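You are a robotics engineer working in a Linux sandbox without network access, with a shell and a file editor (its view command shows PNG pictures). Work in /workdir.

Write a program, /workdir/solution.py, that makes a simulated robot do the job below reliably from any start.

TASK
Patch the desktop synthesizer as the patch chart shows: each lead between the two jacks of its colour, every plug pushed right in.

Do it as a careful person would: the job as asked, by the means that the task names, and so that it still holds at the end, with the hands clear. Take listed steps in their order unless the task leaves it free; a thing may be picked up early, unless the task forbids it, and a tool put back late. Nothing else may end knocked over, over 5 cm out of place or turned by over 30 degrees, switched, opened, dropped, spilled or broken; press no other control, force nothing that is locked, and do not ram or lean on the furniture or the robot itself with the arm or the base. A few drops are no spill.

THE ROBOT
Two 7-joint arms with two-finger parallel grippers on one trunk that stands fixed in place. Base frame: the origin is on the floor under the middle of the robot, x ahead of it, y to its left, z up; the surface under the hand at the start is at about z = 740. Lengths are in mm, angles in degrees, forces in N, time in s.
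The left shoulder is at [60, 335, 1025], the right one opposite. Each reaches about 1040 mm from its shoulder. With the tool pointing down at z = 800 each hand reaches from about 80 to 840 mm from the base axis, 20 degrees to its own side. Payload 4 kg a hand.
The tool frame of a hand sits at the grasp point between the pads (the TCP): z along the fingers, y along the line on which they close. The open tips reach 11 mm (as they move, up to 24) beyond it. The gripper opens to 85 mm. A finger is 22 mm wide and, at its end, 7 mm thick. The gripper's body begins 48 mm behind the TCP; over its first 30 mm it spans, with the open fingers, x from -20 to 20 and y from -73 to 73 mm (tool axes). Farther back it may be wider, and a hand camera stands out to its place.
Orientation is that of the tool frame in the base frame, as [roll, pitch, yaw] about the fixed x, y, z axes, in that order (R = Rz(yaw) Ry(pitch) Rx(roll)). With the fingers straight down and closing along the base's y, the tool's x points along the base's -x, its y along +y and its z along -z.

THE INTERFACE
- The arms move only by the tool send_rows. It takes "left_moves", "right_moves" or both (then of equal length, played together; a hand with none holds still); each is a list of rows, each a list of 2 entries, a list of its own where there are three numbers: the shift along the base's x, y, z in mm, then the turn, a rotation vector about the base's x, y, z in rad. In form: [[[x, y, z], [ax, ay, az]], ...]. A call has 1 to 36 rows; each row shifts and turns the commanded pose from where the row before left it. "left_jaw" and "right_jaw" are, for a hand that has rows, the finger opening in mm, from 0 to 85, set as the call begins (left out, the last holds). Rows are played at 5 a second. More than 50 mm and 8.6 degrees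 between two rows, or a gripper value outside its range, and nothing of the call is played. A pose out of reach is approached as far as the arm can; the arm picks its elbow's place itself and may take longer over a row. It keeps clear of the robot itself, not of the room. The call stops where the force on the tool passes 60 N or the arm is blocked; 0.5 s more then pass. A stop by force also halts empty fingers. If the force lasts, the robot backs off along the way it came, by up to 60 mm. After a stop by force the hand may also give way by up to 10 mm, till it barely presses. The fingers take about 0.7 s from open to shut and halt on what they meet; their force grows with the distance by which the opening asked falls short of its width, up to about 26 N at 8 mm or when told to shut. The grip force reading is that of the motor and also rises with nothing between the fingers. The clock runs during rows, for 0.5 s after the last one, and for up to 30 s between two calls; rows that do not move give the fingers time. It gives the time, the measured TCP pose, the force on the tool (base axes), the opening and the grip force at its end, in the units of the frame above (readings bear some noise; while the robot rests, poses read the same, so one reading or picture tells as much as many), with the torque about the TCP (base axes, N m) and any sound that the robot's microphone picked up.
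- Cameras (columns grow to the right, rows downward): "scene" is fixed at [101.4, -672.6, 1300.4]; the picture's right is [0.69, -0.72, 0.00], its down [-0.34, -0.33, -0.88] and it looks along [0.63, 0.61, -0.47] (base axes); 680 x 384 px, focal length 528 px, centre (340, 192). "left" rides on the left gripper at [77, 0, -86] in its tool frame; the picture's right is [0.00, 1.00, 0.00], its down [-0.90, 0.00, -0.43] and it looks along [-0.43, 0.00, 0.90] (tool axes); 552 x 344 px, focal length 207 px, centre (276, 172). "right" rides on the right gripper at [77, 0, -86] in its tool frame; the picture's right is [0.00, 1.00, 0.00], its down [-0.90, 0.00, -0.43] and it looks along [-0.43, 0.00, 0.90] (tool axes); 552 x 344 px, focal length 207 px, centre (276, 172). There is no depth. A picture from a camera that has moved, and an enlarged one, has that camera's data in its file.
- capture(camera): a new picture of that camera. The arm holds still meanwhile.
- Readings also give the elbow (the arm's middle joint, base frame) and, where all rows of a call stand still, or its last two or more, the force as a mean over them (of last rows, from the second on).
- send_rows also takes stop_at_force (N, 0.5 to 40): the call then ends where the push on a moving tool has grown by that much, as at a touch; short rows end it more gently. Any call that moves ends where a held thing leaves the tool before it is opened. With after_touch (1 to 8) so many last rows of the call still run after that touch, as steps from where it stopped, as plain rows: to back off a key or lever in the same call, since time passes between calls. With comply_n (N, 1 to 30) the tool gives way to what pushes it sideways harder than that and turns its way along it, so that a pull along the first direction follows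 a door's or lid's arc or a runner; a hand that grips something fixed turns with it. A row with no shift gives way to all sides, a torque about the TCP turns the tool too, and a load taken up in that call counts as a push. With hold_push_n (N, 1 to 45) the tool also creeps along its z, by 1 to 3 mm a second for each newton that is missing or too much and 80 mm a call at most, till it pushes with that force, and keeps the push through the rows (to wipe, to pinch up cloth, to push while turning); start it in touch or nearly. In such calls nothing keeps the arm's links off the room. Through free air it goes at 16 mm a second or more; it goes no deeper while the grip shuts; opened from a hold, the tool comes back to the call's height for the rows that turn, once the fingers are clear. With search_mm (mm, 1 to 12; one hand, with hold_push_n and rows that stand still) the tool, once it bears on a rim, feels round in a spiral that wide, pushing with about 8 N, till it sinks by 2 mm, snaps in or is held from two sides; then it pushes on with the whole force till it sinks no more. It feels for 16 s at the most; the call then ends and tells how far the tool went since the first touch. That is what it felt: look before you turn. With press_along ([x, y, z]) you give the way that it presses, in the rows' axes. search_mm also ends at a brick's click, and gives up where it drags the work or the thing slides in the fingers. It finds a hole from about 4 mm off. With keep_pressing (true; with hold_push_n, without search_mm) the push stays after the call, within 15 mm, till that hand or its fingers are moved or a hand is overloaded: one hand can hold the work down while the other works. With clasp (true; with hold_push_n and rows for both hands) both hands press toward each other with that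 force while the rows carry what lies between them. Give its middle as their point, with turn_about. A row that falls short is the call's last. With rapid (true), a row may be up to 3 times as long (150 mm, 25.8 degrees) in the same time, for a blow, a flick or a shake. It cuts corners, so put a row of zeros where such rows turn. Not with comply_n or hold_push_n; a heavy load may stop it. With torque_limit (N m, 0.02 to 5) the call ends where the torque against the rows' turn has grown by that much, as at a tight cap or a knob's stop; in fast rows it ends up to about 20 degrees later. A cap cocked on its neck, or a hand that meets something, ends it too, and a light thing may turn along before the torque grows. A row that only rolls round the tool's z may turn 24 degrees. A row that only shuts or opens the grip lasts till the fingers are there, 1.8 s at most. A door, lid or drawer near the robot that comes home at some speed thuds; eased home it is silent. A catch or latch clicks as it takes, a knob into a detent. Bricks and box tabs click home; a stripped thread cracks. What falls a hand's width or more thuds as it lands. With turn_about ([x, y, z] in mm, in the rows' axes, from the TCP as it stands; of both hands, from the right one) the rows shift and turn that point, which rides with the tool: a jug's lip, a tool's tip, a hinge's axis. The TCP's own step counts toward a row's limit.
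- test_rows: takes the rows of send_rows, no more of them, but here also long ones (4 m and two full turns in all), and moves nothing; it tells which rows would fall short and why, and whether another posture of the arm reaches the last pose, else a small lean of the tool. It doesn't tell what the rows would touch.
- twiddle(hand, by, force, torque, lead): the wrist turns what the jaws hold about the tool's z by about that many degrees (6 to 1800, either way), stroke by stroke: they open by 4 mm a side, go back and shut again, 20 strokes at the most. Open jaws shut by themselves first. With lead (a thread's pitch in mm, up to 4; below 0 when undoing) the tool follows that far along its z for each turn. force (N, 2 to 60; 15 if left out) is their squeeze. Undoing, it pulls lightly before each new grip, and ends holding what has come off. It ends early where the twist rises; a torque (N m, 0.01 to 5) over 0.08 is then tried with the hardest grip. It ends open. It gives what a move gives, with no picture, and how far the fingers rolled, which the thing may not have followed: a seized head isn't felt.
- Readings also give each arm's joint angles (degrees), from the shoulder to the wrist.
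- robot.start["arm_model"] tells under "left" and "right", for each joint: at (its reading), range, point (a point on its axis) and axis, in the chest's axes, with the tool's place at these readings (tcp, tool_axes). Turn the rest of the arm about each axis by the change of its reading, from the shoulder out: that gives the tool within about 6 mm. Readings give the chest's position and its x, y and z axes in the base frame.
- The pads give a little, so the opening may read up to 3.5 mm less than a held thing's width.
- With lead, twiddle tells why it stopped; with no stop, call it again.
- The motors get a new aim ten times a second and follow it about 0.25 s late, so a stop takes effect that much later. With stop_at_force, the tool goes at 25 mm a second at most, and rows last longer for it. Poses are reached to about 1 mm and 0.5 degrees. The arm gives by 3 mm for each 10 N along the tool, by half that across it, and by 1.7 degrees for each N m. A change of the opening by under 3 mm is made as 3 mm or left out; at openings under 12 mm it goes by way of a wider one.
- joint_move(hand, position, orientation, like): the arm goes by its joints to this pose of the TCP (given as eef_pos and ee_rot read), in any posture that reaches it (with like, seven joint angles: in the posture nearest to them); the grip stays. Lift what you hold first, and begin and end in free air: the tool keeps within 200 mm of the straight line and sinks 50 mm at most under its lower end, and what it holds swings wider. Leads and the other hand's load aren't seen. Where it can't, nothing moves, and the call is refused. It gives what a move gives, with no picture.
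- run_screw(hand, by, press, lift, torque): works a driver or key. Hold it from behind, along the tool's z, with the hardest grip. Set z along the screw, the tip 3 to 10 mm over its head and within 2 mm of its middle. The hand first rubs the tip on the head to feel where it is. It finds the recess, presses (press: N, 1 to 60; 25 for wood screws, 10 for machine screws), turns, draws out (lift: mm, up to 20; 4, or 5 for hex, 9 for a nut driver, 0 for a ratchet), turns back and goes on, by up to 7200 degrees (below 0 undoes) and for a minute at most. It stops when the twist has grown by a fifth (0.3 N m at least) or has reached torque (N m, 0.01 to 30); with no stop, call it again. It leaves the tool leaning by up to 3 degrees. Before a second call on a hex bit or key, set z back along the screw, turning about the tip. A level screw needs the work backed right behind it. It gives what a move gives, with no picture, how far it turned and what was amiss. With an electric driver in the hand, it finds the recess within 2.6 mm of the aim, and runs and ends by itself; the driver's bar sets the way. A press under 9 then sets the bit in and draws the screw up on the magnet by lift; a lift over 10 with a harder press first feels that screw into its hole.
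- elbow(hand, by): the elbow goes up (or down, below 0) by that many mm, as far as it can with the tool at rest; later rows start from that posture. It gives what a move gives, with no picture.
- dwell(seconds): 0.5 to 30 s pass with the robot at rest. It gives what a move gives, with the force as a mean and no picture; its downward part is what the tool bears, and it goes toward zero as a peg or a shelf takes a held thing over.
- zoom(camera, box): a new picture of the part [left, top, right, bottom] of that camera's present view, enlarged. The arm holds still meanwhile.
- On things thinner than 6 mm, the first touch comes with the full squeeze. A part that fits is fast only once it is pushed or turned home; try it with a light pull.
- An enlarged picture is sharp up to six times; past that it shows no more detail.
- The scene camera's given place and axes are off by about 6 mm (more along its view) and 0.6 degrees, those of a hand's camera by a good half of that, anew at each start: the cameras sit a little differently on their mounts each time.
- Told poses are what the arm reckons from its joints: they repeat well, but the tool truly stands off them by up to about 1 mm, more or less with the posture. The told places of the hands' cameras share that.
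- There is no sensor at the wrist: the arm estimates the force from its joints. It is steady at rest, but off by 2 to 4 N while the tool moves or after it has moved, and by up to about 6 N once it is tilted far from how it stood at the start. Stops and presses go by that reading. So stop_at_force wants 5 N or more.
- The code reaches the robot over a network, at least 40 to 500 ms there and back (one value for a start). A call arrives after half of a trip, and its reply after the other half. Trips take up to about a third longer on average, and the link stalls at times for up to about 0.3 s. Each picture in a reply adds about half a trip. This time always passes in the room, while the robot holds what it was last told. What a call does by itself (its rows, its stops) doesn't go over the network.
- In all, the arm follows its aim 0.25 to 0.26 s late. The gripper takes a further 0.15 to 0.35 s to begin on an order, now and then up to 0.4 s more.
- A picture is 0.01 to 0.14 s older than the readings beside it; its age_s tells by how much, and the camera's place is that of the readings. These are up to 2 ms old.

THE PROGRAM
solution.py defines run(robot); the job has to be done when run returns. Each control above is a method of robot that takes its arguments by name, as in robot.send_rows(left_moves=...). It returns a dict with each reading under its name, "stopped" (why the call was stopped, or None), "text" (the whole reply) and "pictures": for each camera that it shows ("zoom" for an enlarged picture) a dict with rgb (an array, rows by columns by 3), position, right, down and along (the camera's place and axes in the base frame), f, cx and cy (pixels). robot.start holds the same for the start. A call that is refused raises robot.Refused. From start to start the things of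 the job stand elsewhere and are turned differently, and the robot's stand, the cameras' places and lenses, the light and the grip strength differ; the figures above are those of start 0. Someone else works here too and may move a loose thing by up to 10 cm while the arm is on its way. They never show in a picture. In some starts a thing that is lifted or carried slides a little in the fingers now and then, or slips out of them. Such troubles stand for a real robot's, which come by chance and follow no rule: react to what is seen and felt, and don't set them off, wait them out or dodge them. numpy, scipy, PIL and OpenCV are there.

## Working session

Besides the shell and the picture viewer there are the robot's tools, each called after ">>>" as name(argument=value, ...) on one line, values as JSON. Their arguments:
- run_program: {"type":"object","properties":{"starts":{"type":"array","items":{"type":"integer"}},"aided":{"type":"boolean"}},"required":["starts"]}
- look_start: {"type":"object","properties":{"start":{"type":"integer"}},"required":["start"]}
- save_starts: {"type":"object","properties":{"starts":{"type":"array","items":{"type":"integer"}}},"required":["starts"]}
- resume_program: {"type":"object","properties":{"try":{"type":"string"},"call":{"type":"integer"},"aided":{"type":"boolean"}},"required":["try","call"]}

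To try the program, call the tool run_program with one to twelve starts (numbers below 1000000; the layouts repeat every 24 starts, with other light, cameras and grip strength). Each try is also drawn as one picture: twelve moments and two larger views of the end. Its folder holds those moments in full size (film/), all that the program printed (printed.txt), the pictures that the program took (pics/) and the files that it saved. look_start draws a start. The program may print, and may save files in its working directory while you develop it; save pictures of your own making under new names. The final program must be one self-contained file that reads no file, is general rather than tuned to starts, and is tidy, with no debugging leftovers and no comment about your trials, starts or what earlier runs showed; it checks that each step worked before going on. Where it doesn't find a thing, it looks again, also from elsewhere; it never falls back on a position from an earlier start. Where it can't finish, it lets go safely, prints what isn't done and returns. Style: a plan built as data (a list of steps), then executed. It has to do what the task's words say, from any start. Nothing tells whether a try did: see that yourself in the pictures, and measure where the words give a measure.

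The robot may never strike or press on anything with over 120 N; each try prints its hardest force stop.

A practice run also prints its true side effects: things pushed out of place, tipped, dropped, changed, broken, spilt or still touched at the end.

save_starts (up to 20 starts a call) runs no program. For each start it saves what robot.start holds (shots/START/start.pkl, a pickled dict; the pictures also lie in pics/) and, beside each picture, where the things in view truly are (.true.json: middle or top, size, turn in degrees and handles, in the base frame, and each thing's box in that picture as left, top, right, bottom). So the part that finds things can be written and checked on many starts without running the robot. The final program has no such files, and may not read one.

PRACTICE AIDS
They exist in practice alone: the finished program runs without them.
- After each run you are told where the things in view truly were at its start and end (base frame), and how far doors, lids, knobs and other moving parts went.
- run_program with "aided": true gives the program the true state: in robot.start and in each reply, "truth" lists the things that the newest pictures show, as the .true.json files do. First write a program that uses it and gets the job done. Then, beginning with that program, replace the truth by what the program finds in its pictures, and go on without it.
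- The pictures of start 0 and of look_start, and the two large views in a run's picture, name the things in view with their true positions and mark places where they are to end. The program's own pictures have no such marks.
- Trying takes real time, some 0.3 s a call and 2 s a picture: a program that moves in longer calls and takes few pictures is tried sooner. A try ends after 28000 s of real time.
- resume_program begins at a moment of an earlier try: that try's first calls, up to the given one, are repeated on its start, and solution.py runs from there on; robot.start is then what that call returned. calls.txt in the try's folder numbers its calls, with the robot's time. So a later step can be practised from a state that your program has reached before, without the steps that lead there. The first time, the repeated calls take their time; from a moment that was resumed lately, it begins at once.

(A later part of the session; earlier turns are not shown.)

```bash
cd /workdir; wc -l s0_dev.py s1_vision.py s2_arms.py s3_job.py; cat s3_job.py
```

```text
   61 s0_dev.py
  438 s1_vision.py
  171 s2_arms.py
  647 s3_job.py
 1317 total
# ---------------------------------------------------------------- the job

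SETBACKS_PER_LEAD = 6

# How far a plug stands out of its jack: at the detent, at most when it is right in, and beyond doubt.
AT_DETENT, RIGHT_IN, SURELY_IN = 6.5, 1.2, 0.7

# From how far back and up a hand watches a dangling plug, one try after the other.
WATCHING = [(95, 100), (95, 50), (130, 130)]

# Where a plug comes down beside its jack, one try after the other, to get past the cables.
DESCENTS = [(-18, 0), (20, 0), (-10, -13), (-10, 13)]

# Where a pin is tried on its jack, one try after the other: the middle, then two rings round it.
PECKS = [radius * heading(angle)
         for radius, angles in ((0, [0]), (1.4, [195, 15, 255, 135, 315, 75]), (2.7, [180, 0, 225, 135, 270, 90, 315, 45]))
         for angle in angles]

# How a hand that has caught a cable steps out from under it, one try after the other: ahead, aside.
SIDESTEPS = [(-40, 0), (-40, 0), (120, 0), (-40, 45), (0, -90)]


class Job:
    """What is known of the scene, and the steps of the plan."""

    def __init__(self, robot):
        self.arms = Arms(robot)
        self.centre, self.yaw = None, 0.
        self.patch, self.paper = {}, {}
        self.lying = {}             # colour: its plugs, where they were last seen
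        self.lead = None            # the colour being worked on
        self.held = {}              # hand: its Grip
        self.plugged = {}           # jack: how far its plug stands out
        self.rechecked = set()      # jacks whose plugs were looked at a second time from close by
        self.setbacks = Counter()

    @property
    def jacks(self):
        return self.centre + JACKS @ about_z(self.yaw).T

    @property
    def empty(self):
        return [jack for jack in range(len(JACKS)) if jack not in self.plugged]

    def is_in(self, jack):
        return self.plugged.get(jack, np.inf) < RIGHT_IN

    def near_synth(self, x, y, z):
        return self.centre + about_z(self.yaw) @ [x, y, z]

    def drop_to(self, point):
        """How far the panel, board or table under a point is below the panel."""
        x, y, _ = abs((point - self.centre) @ about_z(self.yaw))
        return 0. if x < 95 and y < 190 else PANEL_OVER_BOARD if x < 162 and y < 442 else PANEL_OVER_TABLE

    def maps(self, views, colour):
        return [(view, colour_map(view, colour, self.paper[view.hand])) for view in views]

    def go(self, ways, *pace, **options):
        if not self.arms.move(ways, *pace, **options):
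            raise Trouble('a hand did not get where it was sent')

    def both(self, pose_of, **options):
        self.arms.move({hand: [pose_of(side)] for hand, side in SIDE.items()}, **options)

    def rest(self, hand):
        return np.array([540., 0.6 * self.centre[1] + 270 * SIDE[hand], self.centre[2] + 220]), leaning(0, 25)

    def turning_place(self, hand, y, height):
        """Where a hand rolls over between its two ways of working, camera on top and camera underneath."""
        return np.array([560, y, self.centre[2] + height]), scooping(-55 * SIDE[hand], 50)

    def park(self, hand):
        arms = self.arms
        position, axes = arms.pose(hand)
        raised = within_reach(hand, np.r_[position[:2], max(position[2], self.centre[2] + 170)], axes)
        rolled = [self.turning_place(hand, position[1], 220)] if axes[2, 0] > 0 else []
        if not arms.move({hand: [raised, *rolled, self.rest(hand)]}) or arms.is_wound_up(hand):
            arms.unwind(hand, *self.rest(hand))

    # ---- looking the scene over

    def find_synth(self):
        arms = self.arms
        for hand, side in SIDE.items():
            if arms.is_wound_up(hand):
                arms.unwind(hand, [500, 60 + 270 * side, 1080], leaning(0, 15))
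        for x, spread, z in ((560, 200, 1020), (600, 130, 1100), (520, 280, 1100)):
            self.both(lambda side: ([x, 60 + spread * side, z], leaning(0, 15)), jaws={'left': 85, 'right': 85})
            views = [arms.look(hand) for hand in SIDE]
            pose = find_panel(views)
            papers = [paper_colour(view, *pose) for view in views] if pose else [None]
            if all(paper is not None for paper in papers):
                (self.centre, self.yaw), self.paper = pose, dict(zip(SIDE, papers))
                return
        raise Trouble('the synthesizer was not found')

    def read_the_chart(self):
        readings = []
        for x, y, z, size in ((-70, 130, 300, 400), (-50, 100, 280, 480), (-90, 170, 330, 560)):
            self.both(lambda side: (self.near_synth(x, y * side, z), leaning(-10 * side, 45)))
            for hand in SIDE:
                reading = read_chart(self.arms.look(hand, self.near_synth(265, 0, 80), size))
                note('chart', reading, self.paper)  #dev
                if reading and reading in readings:
                    self.patch = reading
                    return
                readings.append(reading)
        raise Trouble('the chart could not be read')

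    def over_leads(self, side):
        return self.near_synth(-20, 345 * side, 130), scooping(-72 * side, 55)

    def measure_jacks(self):
        arms = self.arms

        def pictures(pose_of, size):
            self.both(pose_of)
            return [arms.look(hand, self.near_synth(-35, 70 * side, 0), size) for hand, side in SIDE.items()]

        for shift in (0, -20, 20):
            views = pictures(lambda side: (self.near_synth(shift - 60, 110 * side, 100), leaning(0, 12)), 170)
            pose = find_jack_rows(views, self.centre, self.yaw, self.empty)
            if not pose:
                continue
            views += pictures(lambda side: (self.near_synth(shift - 90, 100 * side, 95), leaning(-25 * side)), 150)
            views += pictures(lambda side: (self.near_synth(shift - 40, 190 * side, 130), scooping(-75 * side, 60)), 200)
            self.both(self.over_leads)
            fingers = [arms.look(hand, arms.pose(hand)[0] + 8 * arms.pose(hand)[1][:, 0], 80) for hand in SIDE]
            fit = adjust(views, fingers, *pose)
            if fit:
                self.centre, self.yaw, arms.error = fit
                return
        raise Trouble('the jacks were not found')

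    def behind_cheek(self, view, point):
        """Whether a red cheek of the synthesizer lies on the line of sight to a point."""
        sight = point + np.outer(np.arange(-9, 120, 3), unit(view.eye - point))
        x, y, z = ((sight - self.centre) @ about_z(self.yaw)).T
        return np.any((abs(x) < 100) & (abs(abs(y) - 184) < 12) & (z < 6))

    def look_for(self, colours, pose_of, y, drops):
        """Notes the plugs that lie about y to either side of the synthesizer, so far below its panel."""
        self.both(pose_of)
        found = {colour: [] for colour in colours}
        for hand, side in SIDE.items():
            view = self.arms.look(hand, self.near_synth(0, y * side, -drops[0]), 240)
            for colour in colours:
                maps = self.maps([view], colour)
                for drop in drops:
                    plugs = lying_plugs(maps, self.near_synth(0, y * side, RADIUS - drop), 210, 130)
                    found[colour] += [plug for plug in plugs if self.drop_to(plug.centre) == drop
                                      and not self.behind_cheek(view, plug.centre)]
        note('lying', {c: [(p.centre.round(), round(p.score, 2)) for p in found[c]] for c in found})  #dev
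        self.lying.update({colour: sorted(plugs, key=lambda p: -p.score)[:2] for colour, plugs in found.items() if plugs})
        self.arms.move({hand: [self.rest(hand)] for hand in SIDE})

    def search(self, colour):
        """Looks for a lead that isn't seen yet: beside the synthesizer, on and before it, and farther out."""
        for pose_of, y in ((self.over_leads, 280),
                           (lambda side: (self.near_synth(-50, 110 * side, 230), leaning(0, 12)), 90),
                           (lambda side: (self.near_synth(-120, 400 * side, 200), leaning(25 * side, 25)), 500)):
            if colour not in self.lying:
                self.look_for([colour], pose_of, y, [PANEL_OVER_BOARD, PANEL_OVER_TABLE, 0.])

    def find_leads(self):
        self.look_for(self.patch, self.over_leads, 280, [PANEL_OVER_BOARD])
        for colour in self.patch:
            self.search(colour)

    def follow_synth(self):
        """Checks that the jacks are still where they were, and finds them anew if not."""
        views = [self.arms.look(hand, self.near_synth(-35, 0, 0), 260) for hand in SIDE]
        pose = find_jack_rows(views, self.centre, self.yaw, self.empty)
        if not pose:
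            rough = find_panel([self.arms.look(hand) for hand in SIDE])
            pose = rough and find_jack_rows(views, np.r_[rough[0][:2], self.centre[2]], rough[1], self.empty)
        pose = pose and settle(views, *pose, self.empty)
        note('follow', pose and (pose[0] - self.centre, pose[1] - self.yaw))  #dev
        if pose and np.abs(pose[0] + JACKS @ about_z(pose[1]).T - self.jacks).max() > 2:
            say('SYNTH', (pose[0] - self.centre)[:2].round(), round(pose[1] - self.yaw, 1))  #dev
            self.centre, self.yaw = pose

    # ---- taking a lead in both hands

    def holds_plug(self, hand):
        return 9 < self.arms.width(hand) < 14

    def check_grips(self):
        if not all(map(self.holds_plug, self.held)):
            raise Trouble(f'a plug of the {self.lead} lead is not in the fingers')

    def grasp(self, hand, plug, backward, dip):
        """Grasp of a lying plug along or against its pin, turned as far as the reach asks: (turn, pose, grip)."""
        radial = bearing(plug.centre - SHOULDER[hand])
        off = (bearing(plug.axis) + 180 * backward - radial + 180) % 360 - 180
        for turn in range(0, 60, 3):
            azimuth = radial + off - np.sign(off) * turn
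            axes, ahead = scooping(azimuth, dip), heading(azimuth)
            position = plug.centre - RADIUS * UP - 4.5 * ahead - axes @ FINGER_CORNER
            if abs(off) - turn < 112 and stretch(hand, position, axes) < LONGEST_REACH:
                break
        behind = [plug.centre - step * ahead for step in (40, 80, 120)]
        if dip == SLANT and any(self.drop_to(point) < self.drop_to(plug.centre) - 20 for point in behind):
            turn += 90
        grip = Grip((plug.centre - UP - position) @ axes, (-ahead if backward else ahead) @ axes, dip == SLANT)
        return turn, (position, axes), grip

    def approach(self, hand, position, axes):
        hover = position - 55 * axes[:, 2] + 15 * UP
        return [self.turning_place(hand, position[1], 200), within_reach(hand, hover + 90 * UP, axes), (hover, axes)]

    def choose_grasp(self, plugs):
        """Prefers a plug whose twin has room to roll, a grip to plug in from, and fingers that need not turn the plug."""
        choices = []
        for plug in plugs:
            crowded = any(np.linalg.norm(twin.centre - other.centre) < 55
                          for twin in plugs if twin is not plug for others in self.lying.values() for other in others)
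            for hand, side in SIDE.items():
                across = side * (plug.centre[1] - self.centre[1]) < 0
                for style in ((False, SLANT), (False, 65), (True, 65)):
                    turn, pose, grip = self.grasp(hand, plug, *style)
                    choices.append((turn + 30 * (not grip.handy) + 40 * crowded + 25 * across, hand, plug, style, pose))
        for _, hand, plug, style, pose in sorted(choices, key=lambda choice: choice[0])[:6]:
            if self.arms.can_reach(hand, self.approach(hand, *pose) + [pose]):
                return hand, plug, style
        raise Trouble(f'the {self.lead} lead is out of reach')

    def pick(self, colour):
        """Takes a plug and whisks it up over its twin, before that can roll into another lead."""
        arms = self.arms
        self.search(colour)
        if colour not in self.lying:
            self.setbacks[colour] += 2
            raise Trouble(f'the {colour} lead was not found')
        plugs = self.lying.pop(colour)
        hand, plug, style = self.choose_grasp(plugs)
        to_twin = sum(other.centre - plug.centre for other in plugs) * [1, 1, 0]
        self.go({hand: self.approach(hand, *self.grasp(hand, plug, *style)[1])}, jaws={hand: 30})
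        seen = lying_plugs(self.maps([arms.look(hand, plug.centre, 90)], colour), plug.centre, 25, 25)
        seen = [p for p in seen if np.linalg.norm(p.centre - plug.centre) < 20 and p.axis @ plug.axis > 0.9]
        note('pick', colour, hand, style, plug, seen)  #dev
        if not seen:
            raise Trouble(f'the {colour} plug is no longer where it was seen')
        turn, (position, axes), self.held[hand] = self.grasp(hand, seen[0], *style)
        self.go({hand: [(position + 18 * UP, axes), (position - 0.3 * UP, axes)]}, 12, 2)
        level, aside = scooping(bearing(axes[:, 2])), to_twin + 70 * plug.axis
        lift = [within_reach(hand, position + height * UP + share * aside, between(axes, level, share))
                for height, share in ((100, 0.15), (200, 0.45), (320, 1), (420, 1))]
        arms.send({hand: [STILL] + arms.rows_through({hand: lift}, 145, 1, 25)[hand]}, {hand: 0}, rapid=True)
        self.check_grips()
        arms.move({hand: [self.turning_place(hand, position[1], 410), self.hang_pose(hand)]}, easing=5)

    def hang_point(self, hand):
        return np.array([self.centre[0] - 130, np.clip(self.centre[1] + 100 * SIDE[hand], -250, 250), self.centre[2] + 130])

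    def hang_pose(self, hand):
        """Pose at which the free plug dangles at the hang point, given how the cable leaves the hand."""
        azimuth, grip = -25 * SIDE[hand], self.held[hand]
        axes = leaning(azimuth)
        cable = -axes @ grip.axis
        bend = (np.degrees(np.arctan2(cable @ heading(azimuth), -cable[2])) + 90) % 360 - 90
        out, down = (np.interp(bend, (-90, 0, 90, 180), arc) for arc in ((-90, 0, 90, 50), (335, 389, 335, 272)))
        return self.hang_point(hand) + [-out, 0, down] - axes @ grip.centre, axes

    def catch_pose(self, hand, point, back=0., up=0., axis=-UP):
        """Pose that takes a plug hanging at a point in the grip to plug in from, however the cable's curl tilts it."""
        for azimuth in (52, 85, 20):
            ahead = tool_axes(axis, heading(-azimuth * SIDE[hand]))
            axes = tool_axes(ahead @ PIN_WAY, axis)
            if axes[2, 2] > -0.94:
                break
        return point - axes @ UPRIGHT.centre - ahead @ [back, 0, up], axes

    def watch_hanging(self, hand, colour, guess):
        """The plug that dangles near the guess, once it has stopped swinging."""
        last, misses = None, 0
        for count in range(12):
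            self.arms.wait(0.5 if last else 2.5 + 2 * misses)
            self.check_grips()
            plug = hanging_plug(*self.maps([self.arms.look(eye, guess, 150) for eye in (hand, OTHER[hand])], colour), guess)
< truncated lines 288-345 >
...p, axes

    def depth(self, hand, jack):
        return (self.over(hand, jack, 0)[0] - self.arms.pose(hand)[0])[2]

    def waiting_way(self, hand, jack, busy):
        """Way to where a hand holds its plug while the other hand works at the busy jack."""
        apart = self.jacks[jack] - self.jacks[busy]
        aside = np.array([0, SIDE[hand] * max(0, 170 - abs(apart[1])), 0])
        waiting = aside + UP * np.sqrt(max(215 ** 2 - np.sum((apart + aside) ** 2), 60 ** 2))
        return [self.over(hand, jack, offset, UPRIGHT) for offset in (aside + [-30, 0, 200], aside + 180 * UP, waiting)]

    def twin(self, jack):
        return sum(self.patch[self.lead]) - jack

    def hand_for(self, jack):
        twin = self.twin(jack)
        return 'left' if (jack % 10, jack) < (twin % 10, twin) else 'right'

    def bring(self, hand, jack):
        """Brings a plug over its jack so that the slack falls backward."""
        if len(self.held) == 2:
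            self.go({hand: [self.over(hand, jack, offset) for offset in ([-20, 0, 200], 130 * UP, 10 * UP)],
                     OTHER[hand]: self.waiting_way(OTHER[hand], self.twin(jack), jack)}, 36)
            return
        behind = max(b for b in range(0, 61, 15) if not b or stretch(hand, *self.over(hand, jack, [b, 0, 70])) < LONGEST_REACH)
        offsets = [behind, 30 * SIDE[hand], 130], [behind, 0, 70], [0, 0, 50], [0, 0, 10]
        self.go({hand: [self.over(hand, jack, offset) for offset in offsets]}, 28, 2)

    def find_hole(self, hand, jack):
        """Lowers the pin onto the jack, each time a little elsewhere, till it sinks in; tells whether it did.

        Where it stops early, a steady push tells the nut from a cable under the hand.
        """
        arms, lift, deep = self.arms, [], 6
        for peck in PECKS:
            way = [*lift, *(peck + step * UP for step in lift), peck - 20 * UP]
            arms.move({hand: [self.over(hand, jack, offset) for offset in way]}, 2, 1, stop_at_force=8)
            say(*([] if lift else ['', self.lead[:2] + hand[0]]), round(self.depth(hand, jack)))  #dev
            if self.depth(hand, jack) < deep:
                arms.send({hand: [STILL] * 5}, hold_push_n=9, press_along=[0, 0, -1])
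                say(f"({self.depth(hand, jack):.0f})")  #dev
            self.check_grips()
            depth = self.depth(hand, jack)
            if arms.snapped or depth > min(deep, 8):
                return arms.snapped or deep < depth < 16
            lift, deep = [peck + (11 - depth) * UP], max(6, depth + 3.5)
        return False

    def round_plug(self, hand, jack):
        """Pose that has the fingers high on the body of the plug that stands in a jack."""
        return self.over(hand, jack, (self.plugged[jack] - PIN) * UP, UPRIGHT)

    def regrip(self, hand, jack):
        """Shuts the loosened fingers on the plug that stands in a jack, so that nothing strains it sideways."""
        arms = self.arms
        position, axes = self.round_plug(hand, jack)
        position += axes[:, 1] * np.clip((arms.pose(hand)[0] - position) @ axes[:, 1], -1, 1)
        arms.move({hand: [(position, axes)]}, 5, 1)
        arms.grip(hand, 0)
        self.held[hand] = UPRIGHT
        if arms.width(hand) < RADIUS:
            del self.plugged[jack]
        self.check_grips()

    def push(self, hand, jack, lean):
        """Pushes a plug home in one short stroke, and once more and harder if it has not snapped in.

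        The arm bends outward under load, so the push leans toward the shoulder.
        """
        arms = self.arms
        way = lean * unit((SHOULDER[hand] - self.jacks[jack]) * [1, 1, 0]) - UP
        out = 0 if arms.snapped else self.plugged.get(jack, AT_DETENT)
        for travel, sinking in ((out + 13, out), (21, 0)):
            arms.shift(hand, [way * travel / 4] * 4 + [0 * UP] + [(-way * travel - sinking * UP) / 2] * 2)
            say('p' + 'xS'[arms.snapped] + str(round(arms.reading[hand + '_force'][2])))  #dev
            if arms.snapped:
                return
        arms.shift(hand, [out * UP])

    def stands_out(self, hand, jack, unseen):
        out = rim_height(self.arms.look(hand, self.jacks[jack] + 18 * UP, 70), self.jacks[jack])
        true = [t['centre'][2] - 809 for t in keep.truth or [] if 'plug' in t['name'] and np.linalg.norm(t['centre'][:2] - self.jacks[jack][:2]) < 6]  #dev
        say(('h?' if out is None else f'h{out:.1f}') + (f'({true[0]:.0f})' if true and true[0] else ''))  #dev
        return unseen if out is None else max(out, 0)

    def loosen(self, hand, jack):
        """Loosens the fingers and gauges the plug; where its rim is hidden, the snap has to tell."""
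        self.arms.grip(hand, LOOSE)
        self.plugged[jack] = min(self.stands_out(hand, jack, 0 if self.arms.snapped else RIGHT_IN), AT_DETENT)

    def askew(self, hand, jack, surely):
        """The trouble of a plug that won't go in; the hand takes it out of the cables."""
        self.draw_out(hand, jack)
        self.lift_clear(hand, self.over(hand, jack, 130 * UP)[0])
        self.held[hand] = self.held[hand]._replace(handy=not surely)
        return Trouble(f'the {self.lead} plug did not go into its jack')

    def insert(self, hand, jack):
        """Finds the jack from just above it and pushes the plug in; the fingers loosen only once it stays there."""
        self.check_grips()
        self.arms.snapped = False
        self.arms.look(hand, self.jacks[jack] + 15 * UP, 90)  #dev
        if not self.find_hole(hand, jack):
            raise self.askew(hand, jack, self.setbacks[self.lead] % 2)
        self.push(hand, jack, 0.28)
        if self.arms.snapped or self.stands_out(hand, jack, np.inf) < AT_DETENT + 1:
            self.loosen(hand, jack)

    def press(self, hand, jack):
        """Pushes a plug that stands out once more, from a fresh grip."""
        if self.plugged.get(jack, 0) > SURELY_IN:
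            say('RE')  #dev
            self.regrip(hand, jack)
            self.arms.snapped = False
            self.push(hand, jack, 0.22)
            self.loosen(hand, jack)

    def draw_out(self, hand, jack):
        if jack in self.plugged:
            self.regrip(hand, jack)
            del self.plugged[jack]
        self.arms.move({hand: [self.over(hand, jack, 15 * UP)]}, 4, 1)
        self.check_grips()

    def work_home(self, hand, jack):
        """A plug that won't go right in has a cable under it: it is drawn out and comes down another way."""
        self.press(hand, jack)
        for x, y in DESCENTS:
            if self.is_in(jack):
                break
            say('AGAIN', x, y)  #dev
            self.draw_out(hand, jack)
            self.arms.move({hand: [self.over(hand, jack, 75 * UP)]}, 12, 1, stop_at_force=6)
            offsets = [x, y, -self.depth(hand, jack)], [x, y, 8], [0, 0, 8]
            self.arms.move({hand: [self.over(hand, jack, offset) for offset in offsets]}, 10, 1)
            self.insert(hand, jack)
            self.press(hand, jack)
        if jack not in self.plugged:
            raise self.askew(hand, jack, True)
        self.let_go(hand)

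    def lift_clear(self, hand, position):
        """Raises a hand out of the cables, stepping out from under any that it catches."""
        arms = self.arms
        axes = arms.pose(hand)[1]
        for ahead, aside in SIDESTEPS:
            start = arms.pose(hand)[0]
            arms.move({hand: [(position, axes)]}, 25, 1, stop_at_force=6)
            caught = arms.pose(hand)[0]
            if np.linalg.norm(caught - position) < 18:
                return
            say('CAUGHT', round(caught[2] - self.centre[2]))  #dev
            slack = np.r_[caught[:2], max(caught[2] - 10, start[2])]
            step = ahead * unit(axes[:, 2] * [1, 1, 0]) + aside * axes[:, 1]
            arms.move({hand: [(slack, axes), (slack + step, axes)]}, 12, 1, stop_at_force=8)
            position = position + (arms.pose(hand)[0] - caught) * [1, 1, 0]
        arms.move({hand: [(position, axes)]}, 10, 1)

    def let_go(self, hand):
        self.arms.grip(hand, 20)
        self.held.pop(hand, None)
        position, axes = self.arms.pose(hand)
        self.lift_clear(hand, position + 120 * UP - 70 * axes[:, 2] * [1, 1, 0])
        self.park(hand)

    def plug_in(self, colour, jack):
        if len(self.held) == 1 and self.setbacks[colour]:
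            self.follow_synth()
        hand = self.hand_for(jack) if len(self.held) == 2 else next(iter(self.held))
        self.bring(hand, jack)
        self.insert(hand, jack)
        self.work_home(hand, jack)

    # ---- putting things right

    def reach_for(self, hand, jack):
        """Puts a hand's fingers round the plug that stands in a jack."""
        position, axes = self.round_plug(hand, jack)
        back = axes[:, 2] * [1, 1, 0]
        self.go({hand: [(position + 150 * UP - 110 * back, axes), (position + 50 * UP - 55 * back, axes)]}, jaws={hand: 22})
        self.held[hand] = UPRIGHT
        self.go({hand: [(position, axes)]}, 5, 1, stop_at_force=14)

    def reseat(self, colour, jack):
        hand = self.hand_for(jack)
        say('', 'RESEAT', jack)  #dev
        self.reach_for(hand, jack)
        self.plugged[jack] = min(self.stands_out(hand, jack, self.plugged[jack]), AT_DETENT)
        self.rechecked.add(jack)
        self.work_home(hand, jack)

    def unplug(self, colour, jack):
        """Draws a lead out again whose other end is loose, or askew in the other hand, to catch that end anew."""
        hand = OTHER[next(iter(self.held))] if self.held else self.hand_for(jack)
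        say('', 'UNPLUG', jack)  #dev
        if self.held:
            self.arms.move({OTHER[hand]: self.waiting_way(OTHER[hand], self.twin(jack), jack)[1:]}, 36)
        self.reach_for(hand, jack)
        self.draw_out(hand, jack)
        height = 150 if len(self.held) == 2 else 400
        self.lift_clear(hand, within_reach(hand, *self.over(hand, jack, [-0.15 * height, 0, height]))[0])

    def inspect(self):
        """Looks at all plugs once more, from four sides."""
        views = []
        for x, y, z, azimuth in ((-70, 150, 130, -40), (-120, 110, 130, -10)):
            self.both(lambda side: (self.near_synth(x, y * side, z), leaning(azimuth * side)))
            views += [self.arms.look(hand, self.near_synth(-35, 70 * side, 15), 170) for hand, side in SIDE.items()]
        self.follow_synth()
        self.arms.move({hand: [self.rest(hand)] for hand in SIDE})
        bare = {jack for view in views for jack in spot_jacks(view, self.jacks, 3)}
        for jack in list(self.plugged):
            seen = sorted(out for out in (rim_height(view, self.jacks[jack]) for view in views) if out is not None)
            note('inspect', jack, np.round(seen, 1), jack in bare)  #dev
            if jack in bare and not seen:
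                del self.plugged[jack]
            elif seen and seen[(len(seen) - 1) // 2] > RIGHT_IN and jack not in self.rechecked:
                self.plugged[jack] = min(seen[(len(seen) - 1) // 2], AT_DETENT)

    def put_down(self):
        """Lays the lead in the hands down beside the synthesizer, or lets go of it if its other end is in."""
        if len(self.held) == 2:
            self.both(lambda side: (self.near_synth(-125, 75 * side, 15), leaning(-30 * side)))
        for hand in list(self.held):
            if len(self.held) == 1 and not any(jack in self.plugged for jack in self.patch[self.lead]):
                way = [self.near_synth(0, y * SIDE[hand], z) for y, z in ((230, 380), (260, 200), (400, 30))]
                self.arms.move({hand: [(position, leaning(0)) for position in way]}, 25)
            self.let_go(hand)

    def recover(self):
        """After a setback: frees the hands that hold nothing of use, and gives a lead up after too many."""
        self.setbacks[self.lead] += 1
        for hand in SIDE:
            if hand in self.held and not self.holds_plug(hand):
                self.arms.grip(hand, 30)
                del self.held[hand]
                position, axes = self.arms.pose(hand)
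                self.lift_clear(hand, position - 60 * axes[:, 2])
            if hand not in self.held:
                self.park(hand)
        if self.setbacks[self.lead] >= SETBACKS_PER_LEAD:
            self.put_down()

    # ---- the plan

    def unfinished(self):
        return [colour for colour, jacks in self.patch.items() if not all(map(self.is_in, jacks))]

    def turn_of(self, colour):
        """Leads that are begun come first, then the others as they lie clockwise round the synthesizer."""
        in_hand, begun = self.held and colour == self.lead, set(self.patch[colour]) & set(self.plugged)
        angles = [-bearing(plug.centre - self.centre) % 360 for plug in self.lying.get(colour, [])]
        return not in_hand, not begun, min(angles, default=360)

    def steps_for(self, colour):
        jacks = self.patch[colour]
        empty = [jack for jack in jacks if jack not in self.plugged]
        grips = list(self.held.values()) if colour == self.lead else []
        steps, in_hand = [], len(grips)
        if len(empty) == 1 and not any(grip.handy for grip in grips):
            steps, in_hand, empty = [('unplug', colour, sum(jacks) - empty[0])], in_hand + 1, jacks
        if empty == jacks:
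            steps += [('pick', colour), ('catch', colour)][in_hand:] + [('make_ready', colour)]
        steps += [('plug_in', colour, jack) for jack in empty]
        return steps + [('reseat', colour, jack) for jack in jacks if jack not in empty and not self.is_in(jack)]

    def plan(self):
        """The steps that remain, as (action, arguments)."""
        steps = [step for colour in sorted(self.unfinished(), key=self.turn_of)
                 if self.setbacks[colour] < SETBACKS_PER_LEAD for step in self.steps_for(colour)]
        return steps + [('inspect',)] if steps else []


SURVEY = [('find_synth',), ('read_the_chart',), ('measure_jacks',), ('find_leads',)]


def execute(job, plan):
    """Carries the steps out in their order; tells whether all of them worked."""
    try:
        for action, *arguments in plan:
            checkpoint(job, [(action, *arguments)])  #dev
            job.lead = arguments[0] if arguments else None
            getattr(job, action)(*arguments)
    except Trouble as trouble:
        print('Setback:', trouble)
        note('SETBACK', trouble)  #dev
        return False
    return True


def run(robot):
    robot = Counted(robot)  #dev
    job = Job(robot)
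    if resumed(job):  #dev
        SURVEY.clear()  #dev
    if not execute(job, SURVEY):
        print('Not done: no lead is patched.')
        return
    while plan := job.plan():
        if execute(job, plan):
            job.setbacks.update(job.unfinished())
        else:
            job.recover()
    left = job.unfinished()
    print('Not done: ' + ', '.join(left) if left else 'All leads are patched.')
    finish()  #dev
```

```bash
cd /workdir; cat s2_arms.py; cat s0_dev.py; cat build.py; cat sm.sh
```

```text
# ---------------------------------------------------------------- the arms

SIDE = {'left': 1, 'right': -1}
OTHER = {'left': 'right', 'right': 'left'}
SHOULDER = {hand: np.array([60., 335. * side, 1025.]) for hand, side in SIDE.items()}
POSTURE = [-10, 35, -50, 95, 45, 55, 130]
WRIST_BEHIND_TCP, LONGEST_REACH = 309.5, 712.0
CAMERA = np.array([77., 0., -86.])
CAMERA_AXES = np.array([[0, -.903, -.429], [1, 0, 0], [0, -.429, .903]])
STILL = [[0, 0, 0], [0, 0, 0]]

# A plug is held aslant of the fingers, so that its cable clears the palm and its pin the fingertips.
SLANT = 35.0
PIN_WAY = np.array([np.sin(np.radians(SLANT)), 0, np.cos(np.radians(SLANT))])
BESIDE_PIN = np.array([PIN_WAY[2], 0, -PIN_WAY[0]])
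FINGER_CORNER = np.array([-11., 0., 24.])

# A plug in the tool's axes, and whether it can be plugged in from that grip.
Grip = namedtuple('Grip', 'centre axis handy')
UPRIGHT = Grip(22 * PIN_WAY - 11.5 * BESIDE_PIN, PIN_WAY, True)

# An opening that frees a plug and lets no cable in beside it.
LOOSE = 17


class Trouble(Exception):
    """A step did not work out."""


def tool_axes(z, x):
    z = unit(z)
    x = unit(x - z * (x @ z))
    return np.stack([x, np.cross(z, x), z], 1)


def leaning(azimuth, lean=SLANT):
    """Fingers down, leaning so that they point toward the azimuth, the camera underneath."""
    lean = np.radians(lean)
    return tool_axes(heading(azimuth) * np.sin(lean) - UP * np.cos(lean), -UP)


def scooping(azimuth, dip=SLANT):
    """Fingers toward the azimuth and dipping by so much, the camera on top."""
    dip = np.radians(dip)
    return tool_axes(heading(azimuth) * np.cos(dip) - UP * np.sin(dip), UP)


def between(first, second, share):
    """Axes part of the way from one to the other: the fingers swing straight while the tool rolls about them."""
    swing = Rotation.align_vectors([second[:, 2]], [first[:, 2]])[0]
    roll = Rotation.from_matrix(first.T @ swing.as_matrix().T @ second)
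    swing, roll = (Rotation.from_rotvec(share * turn.as_rotvec()).as_matrix() for turn in (swing, roll))
    return swing @ first @ roll


def stretch(hand, position, axes):
    """Distance from the shoulder to the wrist at this pose of the tool."""
    return np.linalg.norm(position - WRIST_BEHIND_TCP * axes[:, 2] - SHOULDER[hand])


def within_reach(hand, position, axes):
    """The pose, drawn level toward the shoulder as far as the arm's reach asks."""
    arm = position - WRIST_BEHIND_TCP * axes[:, 2] - SHOULDER[hand]
    level, room = arm * [1, 1, 0], np.sqrt(max(LONGEST_REACH ** 2 - arm[2] ** 2, 0))
    return position - max(0, np.linalg.norm(level) - room) * unit(level), axes


class Arms:
    """Moves the hands and takes their pictures."""

    def __init__(self, robot):
        self.robot, self.reading = robot, robot.start
        self.error = {hand: np.zeros(9) for hand in SIDE}
        self.lens = robot.start['pictures']
        self.snapped = False

    def pose(self, hand):
        return (self.reading[hand + '_eef_pos'] + self.error[hand][6:],
                Rotation.from_euler('xyz', self.reading[hand + '_ee_rot'], degrees=True).as_matrix())

    def width(self, hand):
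        return self.reading[hand + '_width']

    def send(self, rows, jaws=None, **options):
        options.update({hand + '_moves': moves for hand, moves in rows.items()})
        options.update({hand + '_jaw': width for hand, width in (jaws or {}).items()})
        self.reading = self.robot.send_rows(**options)
        self.snapped = self.heard('snap') or self.snapped
        report(self.reading, rows)  #dev
        if self.heard('pop'): say('POP')  #dev
        if self.heard('thud'): say('THUD')  #dev

    def grip(self, hand, width):
        self.send({hand: [STILL]}, {hand: width})

    def shift(self, hand, steps):
        self.send({hand: [[step.tolist(), [0, 0, 0]] for step in steps]})

    def wait(self, seconds):
        self.reading = self.robot.dwell(seconds=seconds)

    def rows_through(self, ways, speed, easing, turning=8.3):
        """Rows that take the hands through their poses together, averaged over so many rows."""
        ways = {hand: [self.pose(hand), *way] for hand, way in ways.items()}
        places = {hand: np.array([p for p, _ in way], float) for hand, way in ways.items()}
        turns = {hand: Rotation.from_matrix([axes for _, axes in way]) for hand, way in ways.items()}
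        legs = [np.linalg.norm(np.diff(p, axis=0), axis=1) / speed for p in places.values()]
        legs += [np.degrees((r[1:] * r[:-1].inv()).magnitude()) / turning for r in turns.values()]
        knots = np.r_[0, np.cumsum(np.max(legs, 0) + 1e-6)]
        times = np.pad(np.linspace(0, knots[-1], int(np.ceil(knots[-1])) + 1), easing - 1, 'edge')
        windows = np.lib.stride_tricks.sliding_window_view(times, easing)
        rows = {}
        for hand in ways:
            shifts = np.diff([np.interp(windows, knots, p).mean(1) for p in places[hand].T]).T
            axes = Rotation.concatenate([Slerp(knots, turns[hand])(window).mean() for window in windows])
            rows[hand] = np.stack([shifts, (axes[1:] * axes[:-1].inv()).as_rotvec()], 1).tolist()
        return rows

    def move(self, ways, speed=48., easing=3, jaws=None, **options):
        """Takes each hand through its list of (position, axes); tells whether all arrived."""
        rows = self.rows_through(ways, speed, easing)
        for first in range(0, len(next(iter(rows.values()))), 36):
            self.send({hand: moves[first:first + 36] for hand, moves in rows.items()}, jaws, **options)
            if self.reading['stopped']:
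                return False
        return all(self.is_at(hand, *way[-1]) for hand, way in ways.items())

    def can_reach(self, hand, way):
        rows = self.rows_through({hand: way}, 150, 1, 25)[hand][:36]
        return 'fall short' not in self.robot.test_rows(**{hand + '_moves': rows})['text']

    def heard(self, sound):
        return any(line.startswith('heard') and sound in line for line in self.reading['text'].splitlines())

    def is_wound_up(self, hand):
        return np.abs(np.subtract(self.reading[hand + '_joint angles'], POSTURE)).max() > 100

    def is_at(self, hand, position, axes):
        here, turned = self.pose(hand)
        return np.linalg.norm(here - position) < 4 and Rotation.from_matrix(turned @ axes.T).magnitude() < 0.05

    def unwind(self, hand, position, axes):
        """Goes to a pose in free air by the joints, into the usual posture."""
        try:
            self.reading = self.robot.joint_move(
                hand=hand, position=list(map(float, position)), like=POSTURE,
                orientation=Rotation.from_matrix(axes).as_euler('xyz', degrees=True).tolist())
            report(self.reading, [hand], 'unwind')  #dev
        except self.robot.Refused:
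            note('unwind refused')  #dev
            self.move({hand: [(position, axes)]})

    def look(self, hand, point=None, size=None):
        """A picture from a hand: the whole view, or enlarged to so many mm about a point."""
        if point is None:
            reply = self.robot.capture(camera=hand)
            picture = reply['pictures'][hand]
        else:
            position, axes = self.pose(hand)
            lens = self.lens[hand]
            middle = np.array([lens['cx'], lens['cy']])
            q = ((point - position) @ axes - CAMERA) @ CAMERA_AXES
            depth = max(q[2], 1.)
            half = middle * np.clip(lens['f'] * size / depth / 2 / middle[1], 1 / 6, 1)
            pixel = np.clip(middle + lens['f'] * q[:2] / depth, half, 2 * middle - half)
            reply = self.robot.zoom(camera=hand, box=[int(v) for v in (*(pixel - half), *(pixel + half))])
            picture = reply['pictures']['zoom']
        keep(picture, hand, self, reply)  #dev
        return View(picture, hand, self.pose(hand), self.error[hand])




import pickle, time, builtins
np.set_printoptions(precision=2, suppress=True, linewidth=250)
_LOG = open('log.txt', 'w', buffering=1); _T0 = time.time(); _PICS = []; _SAY = []; _STEP = ['']
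def note(*a):
    if a and isinstance(a[0], str) and a[0] == '=====': _STEP[0] = ' '.join(map(str, a[1:]))
    builtins.print(*a, file=_LOG)
def say(*a, end=''): _SAY.append(' '.join(map(str, a))); note('SAY', *a)
def report(r, hands, tag=''):
    extra = [l for l in r['text'].split('\n') if l and not l.startswith(('left_', 'right_', 'time', 'chest', 'left joints', 'right joints'))]
    for h in hands:
        note(' ', tag, 't', r['time'], 'R', round(time.time() - _T0, 1), h[0], r[h + '_eef_pos'], r[h + '_ee_rot'], 'F', r[h + '_force'], 'w', r[h + '_width'], 'q', [round(q) for q in r[h + '_joint angles']])
    if r['stopped'] or extra: note('   !!', r['stopped'], extra)
def keep(picture, hand, arms, reply):
    meta = {k: v for k, v in picture.items() if k != 'rgb'}
    _PICS.append(dict(pic=meta, png=cv2.imencode('.png', picture['rgb'])[1], hand=hand, mount=arms.error[hand].copy(), step=_STEP[0],
                      poses={h: arms.pose(h) for h in SIDE}, widths={h: arms.width(h) for h in SIDE}, truth=reply.get('truth'), time=reply.get('time')))
    with open('views.pkl', 'ab') as f: pickle.dump(_PICS.pop(), f)
    keep.truth = reply.get('truth')
    keep.n = getattr(keep, 'n', -1) + 1
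    note('  pic', keep.n, hand, 'real', round(time.time() - _T0))
def finish():
    note('SUMMARY', ' '.join(_SAY), 'real', round(time.time() - _T0))

RESUME = None
class Counted:
    def __init__(self, robot): self._r = robot; self.n = 0; self.start = robot.start; self.Refused = robot.Refused
    def __getattr__(self, name):
        f = getattr(self._r, name)
        def call(**k):
            self.n += 1
            return f(**k)
        return call
def checkpoint(job, plan):
    if time.time() - _T0 > 3400: finish(); raise RuntimeError('dev time limit')
    note('=====', *plan[0]); note('call', job.arms.robot.n)
    state = {k: v for k, v in job.__dict__.items() if k != 'arms'}
    def plain(x):
        if isinstance(x, (Plug, Grip)): return (type(x).__name__, *x)
        if isinstance(x, Counter): return x
        if isinstance(x, dict): return {k: plain(v) for k, v in x.items()}
        if isinstance(x, list): return [plain(v) for v in x]
        return x
    lens = {h: {k: l[k] for k in ('f', 'cx', 'cy')} for h, l in job.arms.lens.items()}
    with open('states.pkl', 'ab') as f: pickle.dump((job.arms.robot.n, plain(state), job.arms.error, lens, plan), f)
def resumed(job):
    if not RESUME: return None
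    def back(x):
        if isinstance(x, tuple) and x and isinstance(x[0], str) and x[0] in ('Plug', 'Grip'): return globals()[x[0]](*x[1:])
        if isinstance(x, Counter): return x
        if isinstance(x, dict): return {k: back(v) for k, v in x.items()}
        if isinstance(x, list): return [back(v) for v in x]
        return x
    with open(f'/workdir/runs/{RESUME[0]}/states.pkl', 'rb') as f:
        while True:
            n, state, mount, lens, plan = pickle.load(f)
            if n == RESUME[1]: break
    job.__dict__.update(back(state)); job.arms.error = mount; job.arms.lens = lens; job.arms.robot.n = n
    job.arms.wait(0.5)
    return plan
import sys,re
src=''.join(open(f).read() for f in ('s1_vision.py','s2_arms.py','s3_job.py'))
if len(sys.argv)>1 and sys.argv[1]=='final':
    src=''.join(l for l in src.splitlines(True) if not l.rstrip().endswith('#dev'))
else:
    src+=open('s0_dev.py').read()
    if len(sys.argv)>1: src+=open(sys.argv[1]).read()+'''
_run = run
def run(robot):
    import traceback
    try: _run(robot)
    except Exception as e: note('CRASH', traceback.format_exc()); print('CRASH', repr(e)[:100])
'''
compile(src,'solution.py','exec'); open('solution.py','w').write(src); print(len(src.splitlines()),'lines')
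#!/bin/bash
for r in runs/$1*; do echo -n "${r#runs/}: "; grep -h "^SAY\|^SETBACK" $r/log.txt | sed 's/^SAY//; s/^SETBACK.*fingers/[LOST]/; s/^SETBACK.*was sent/[STUCK]/; s/^SETBACK.*no longer.*/[GONE]/; s/^SETBACK.*at rest/[NOHANG]/; s/^SETBACK.*its jack/[NOHOLE]/' | tr '\n' ' ' | sed 's/  */ /g' | cut -c1-${2:-1100}; echo; done
```

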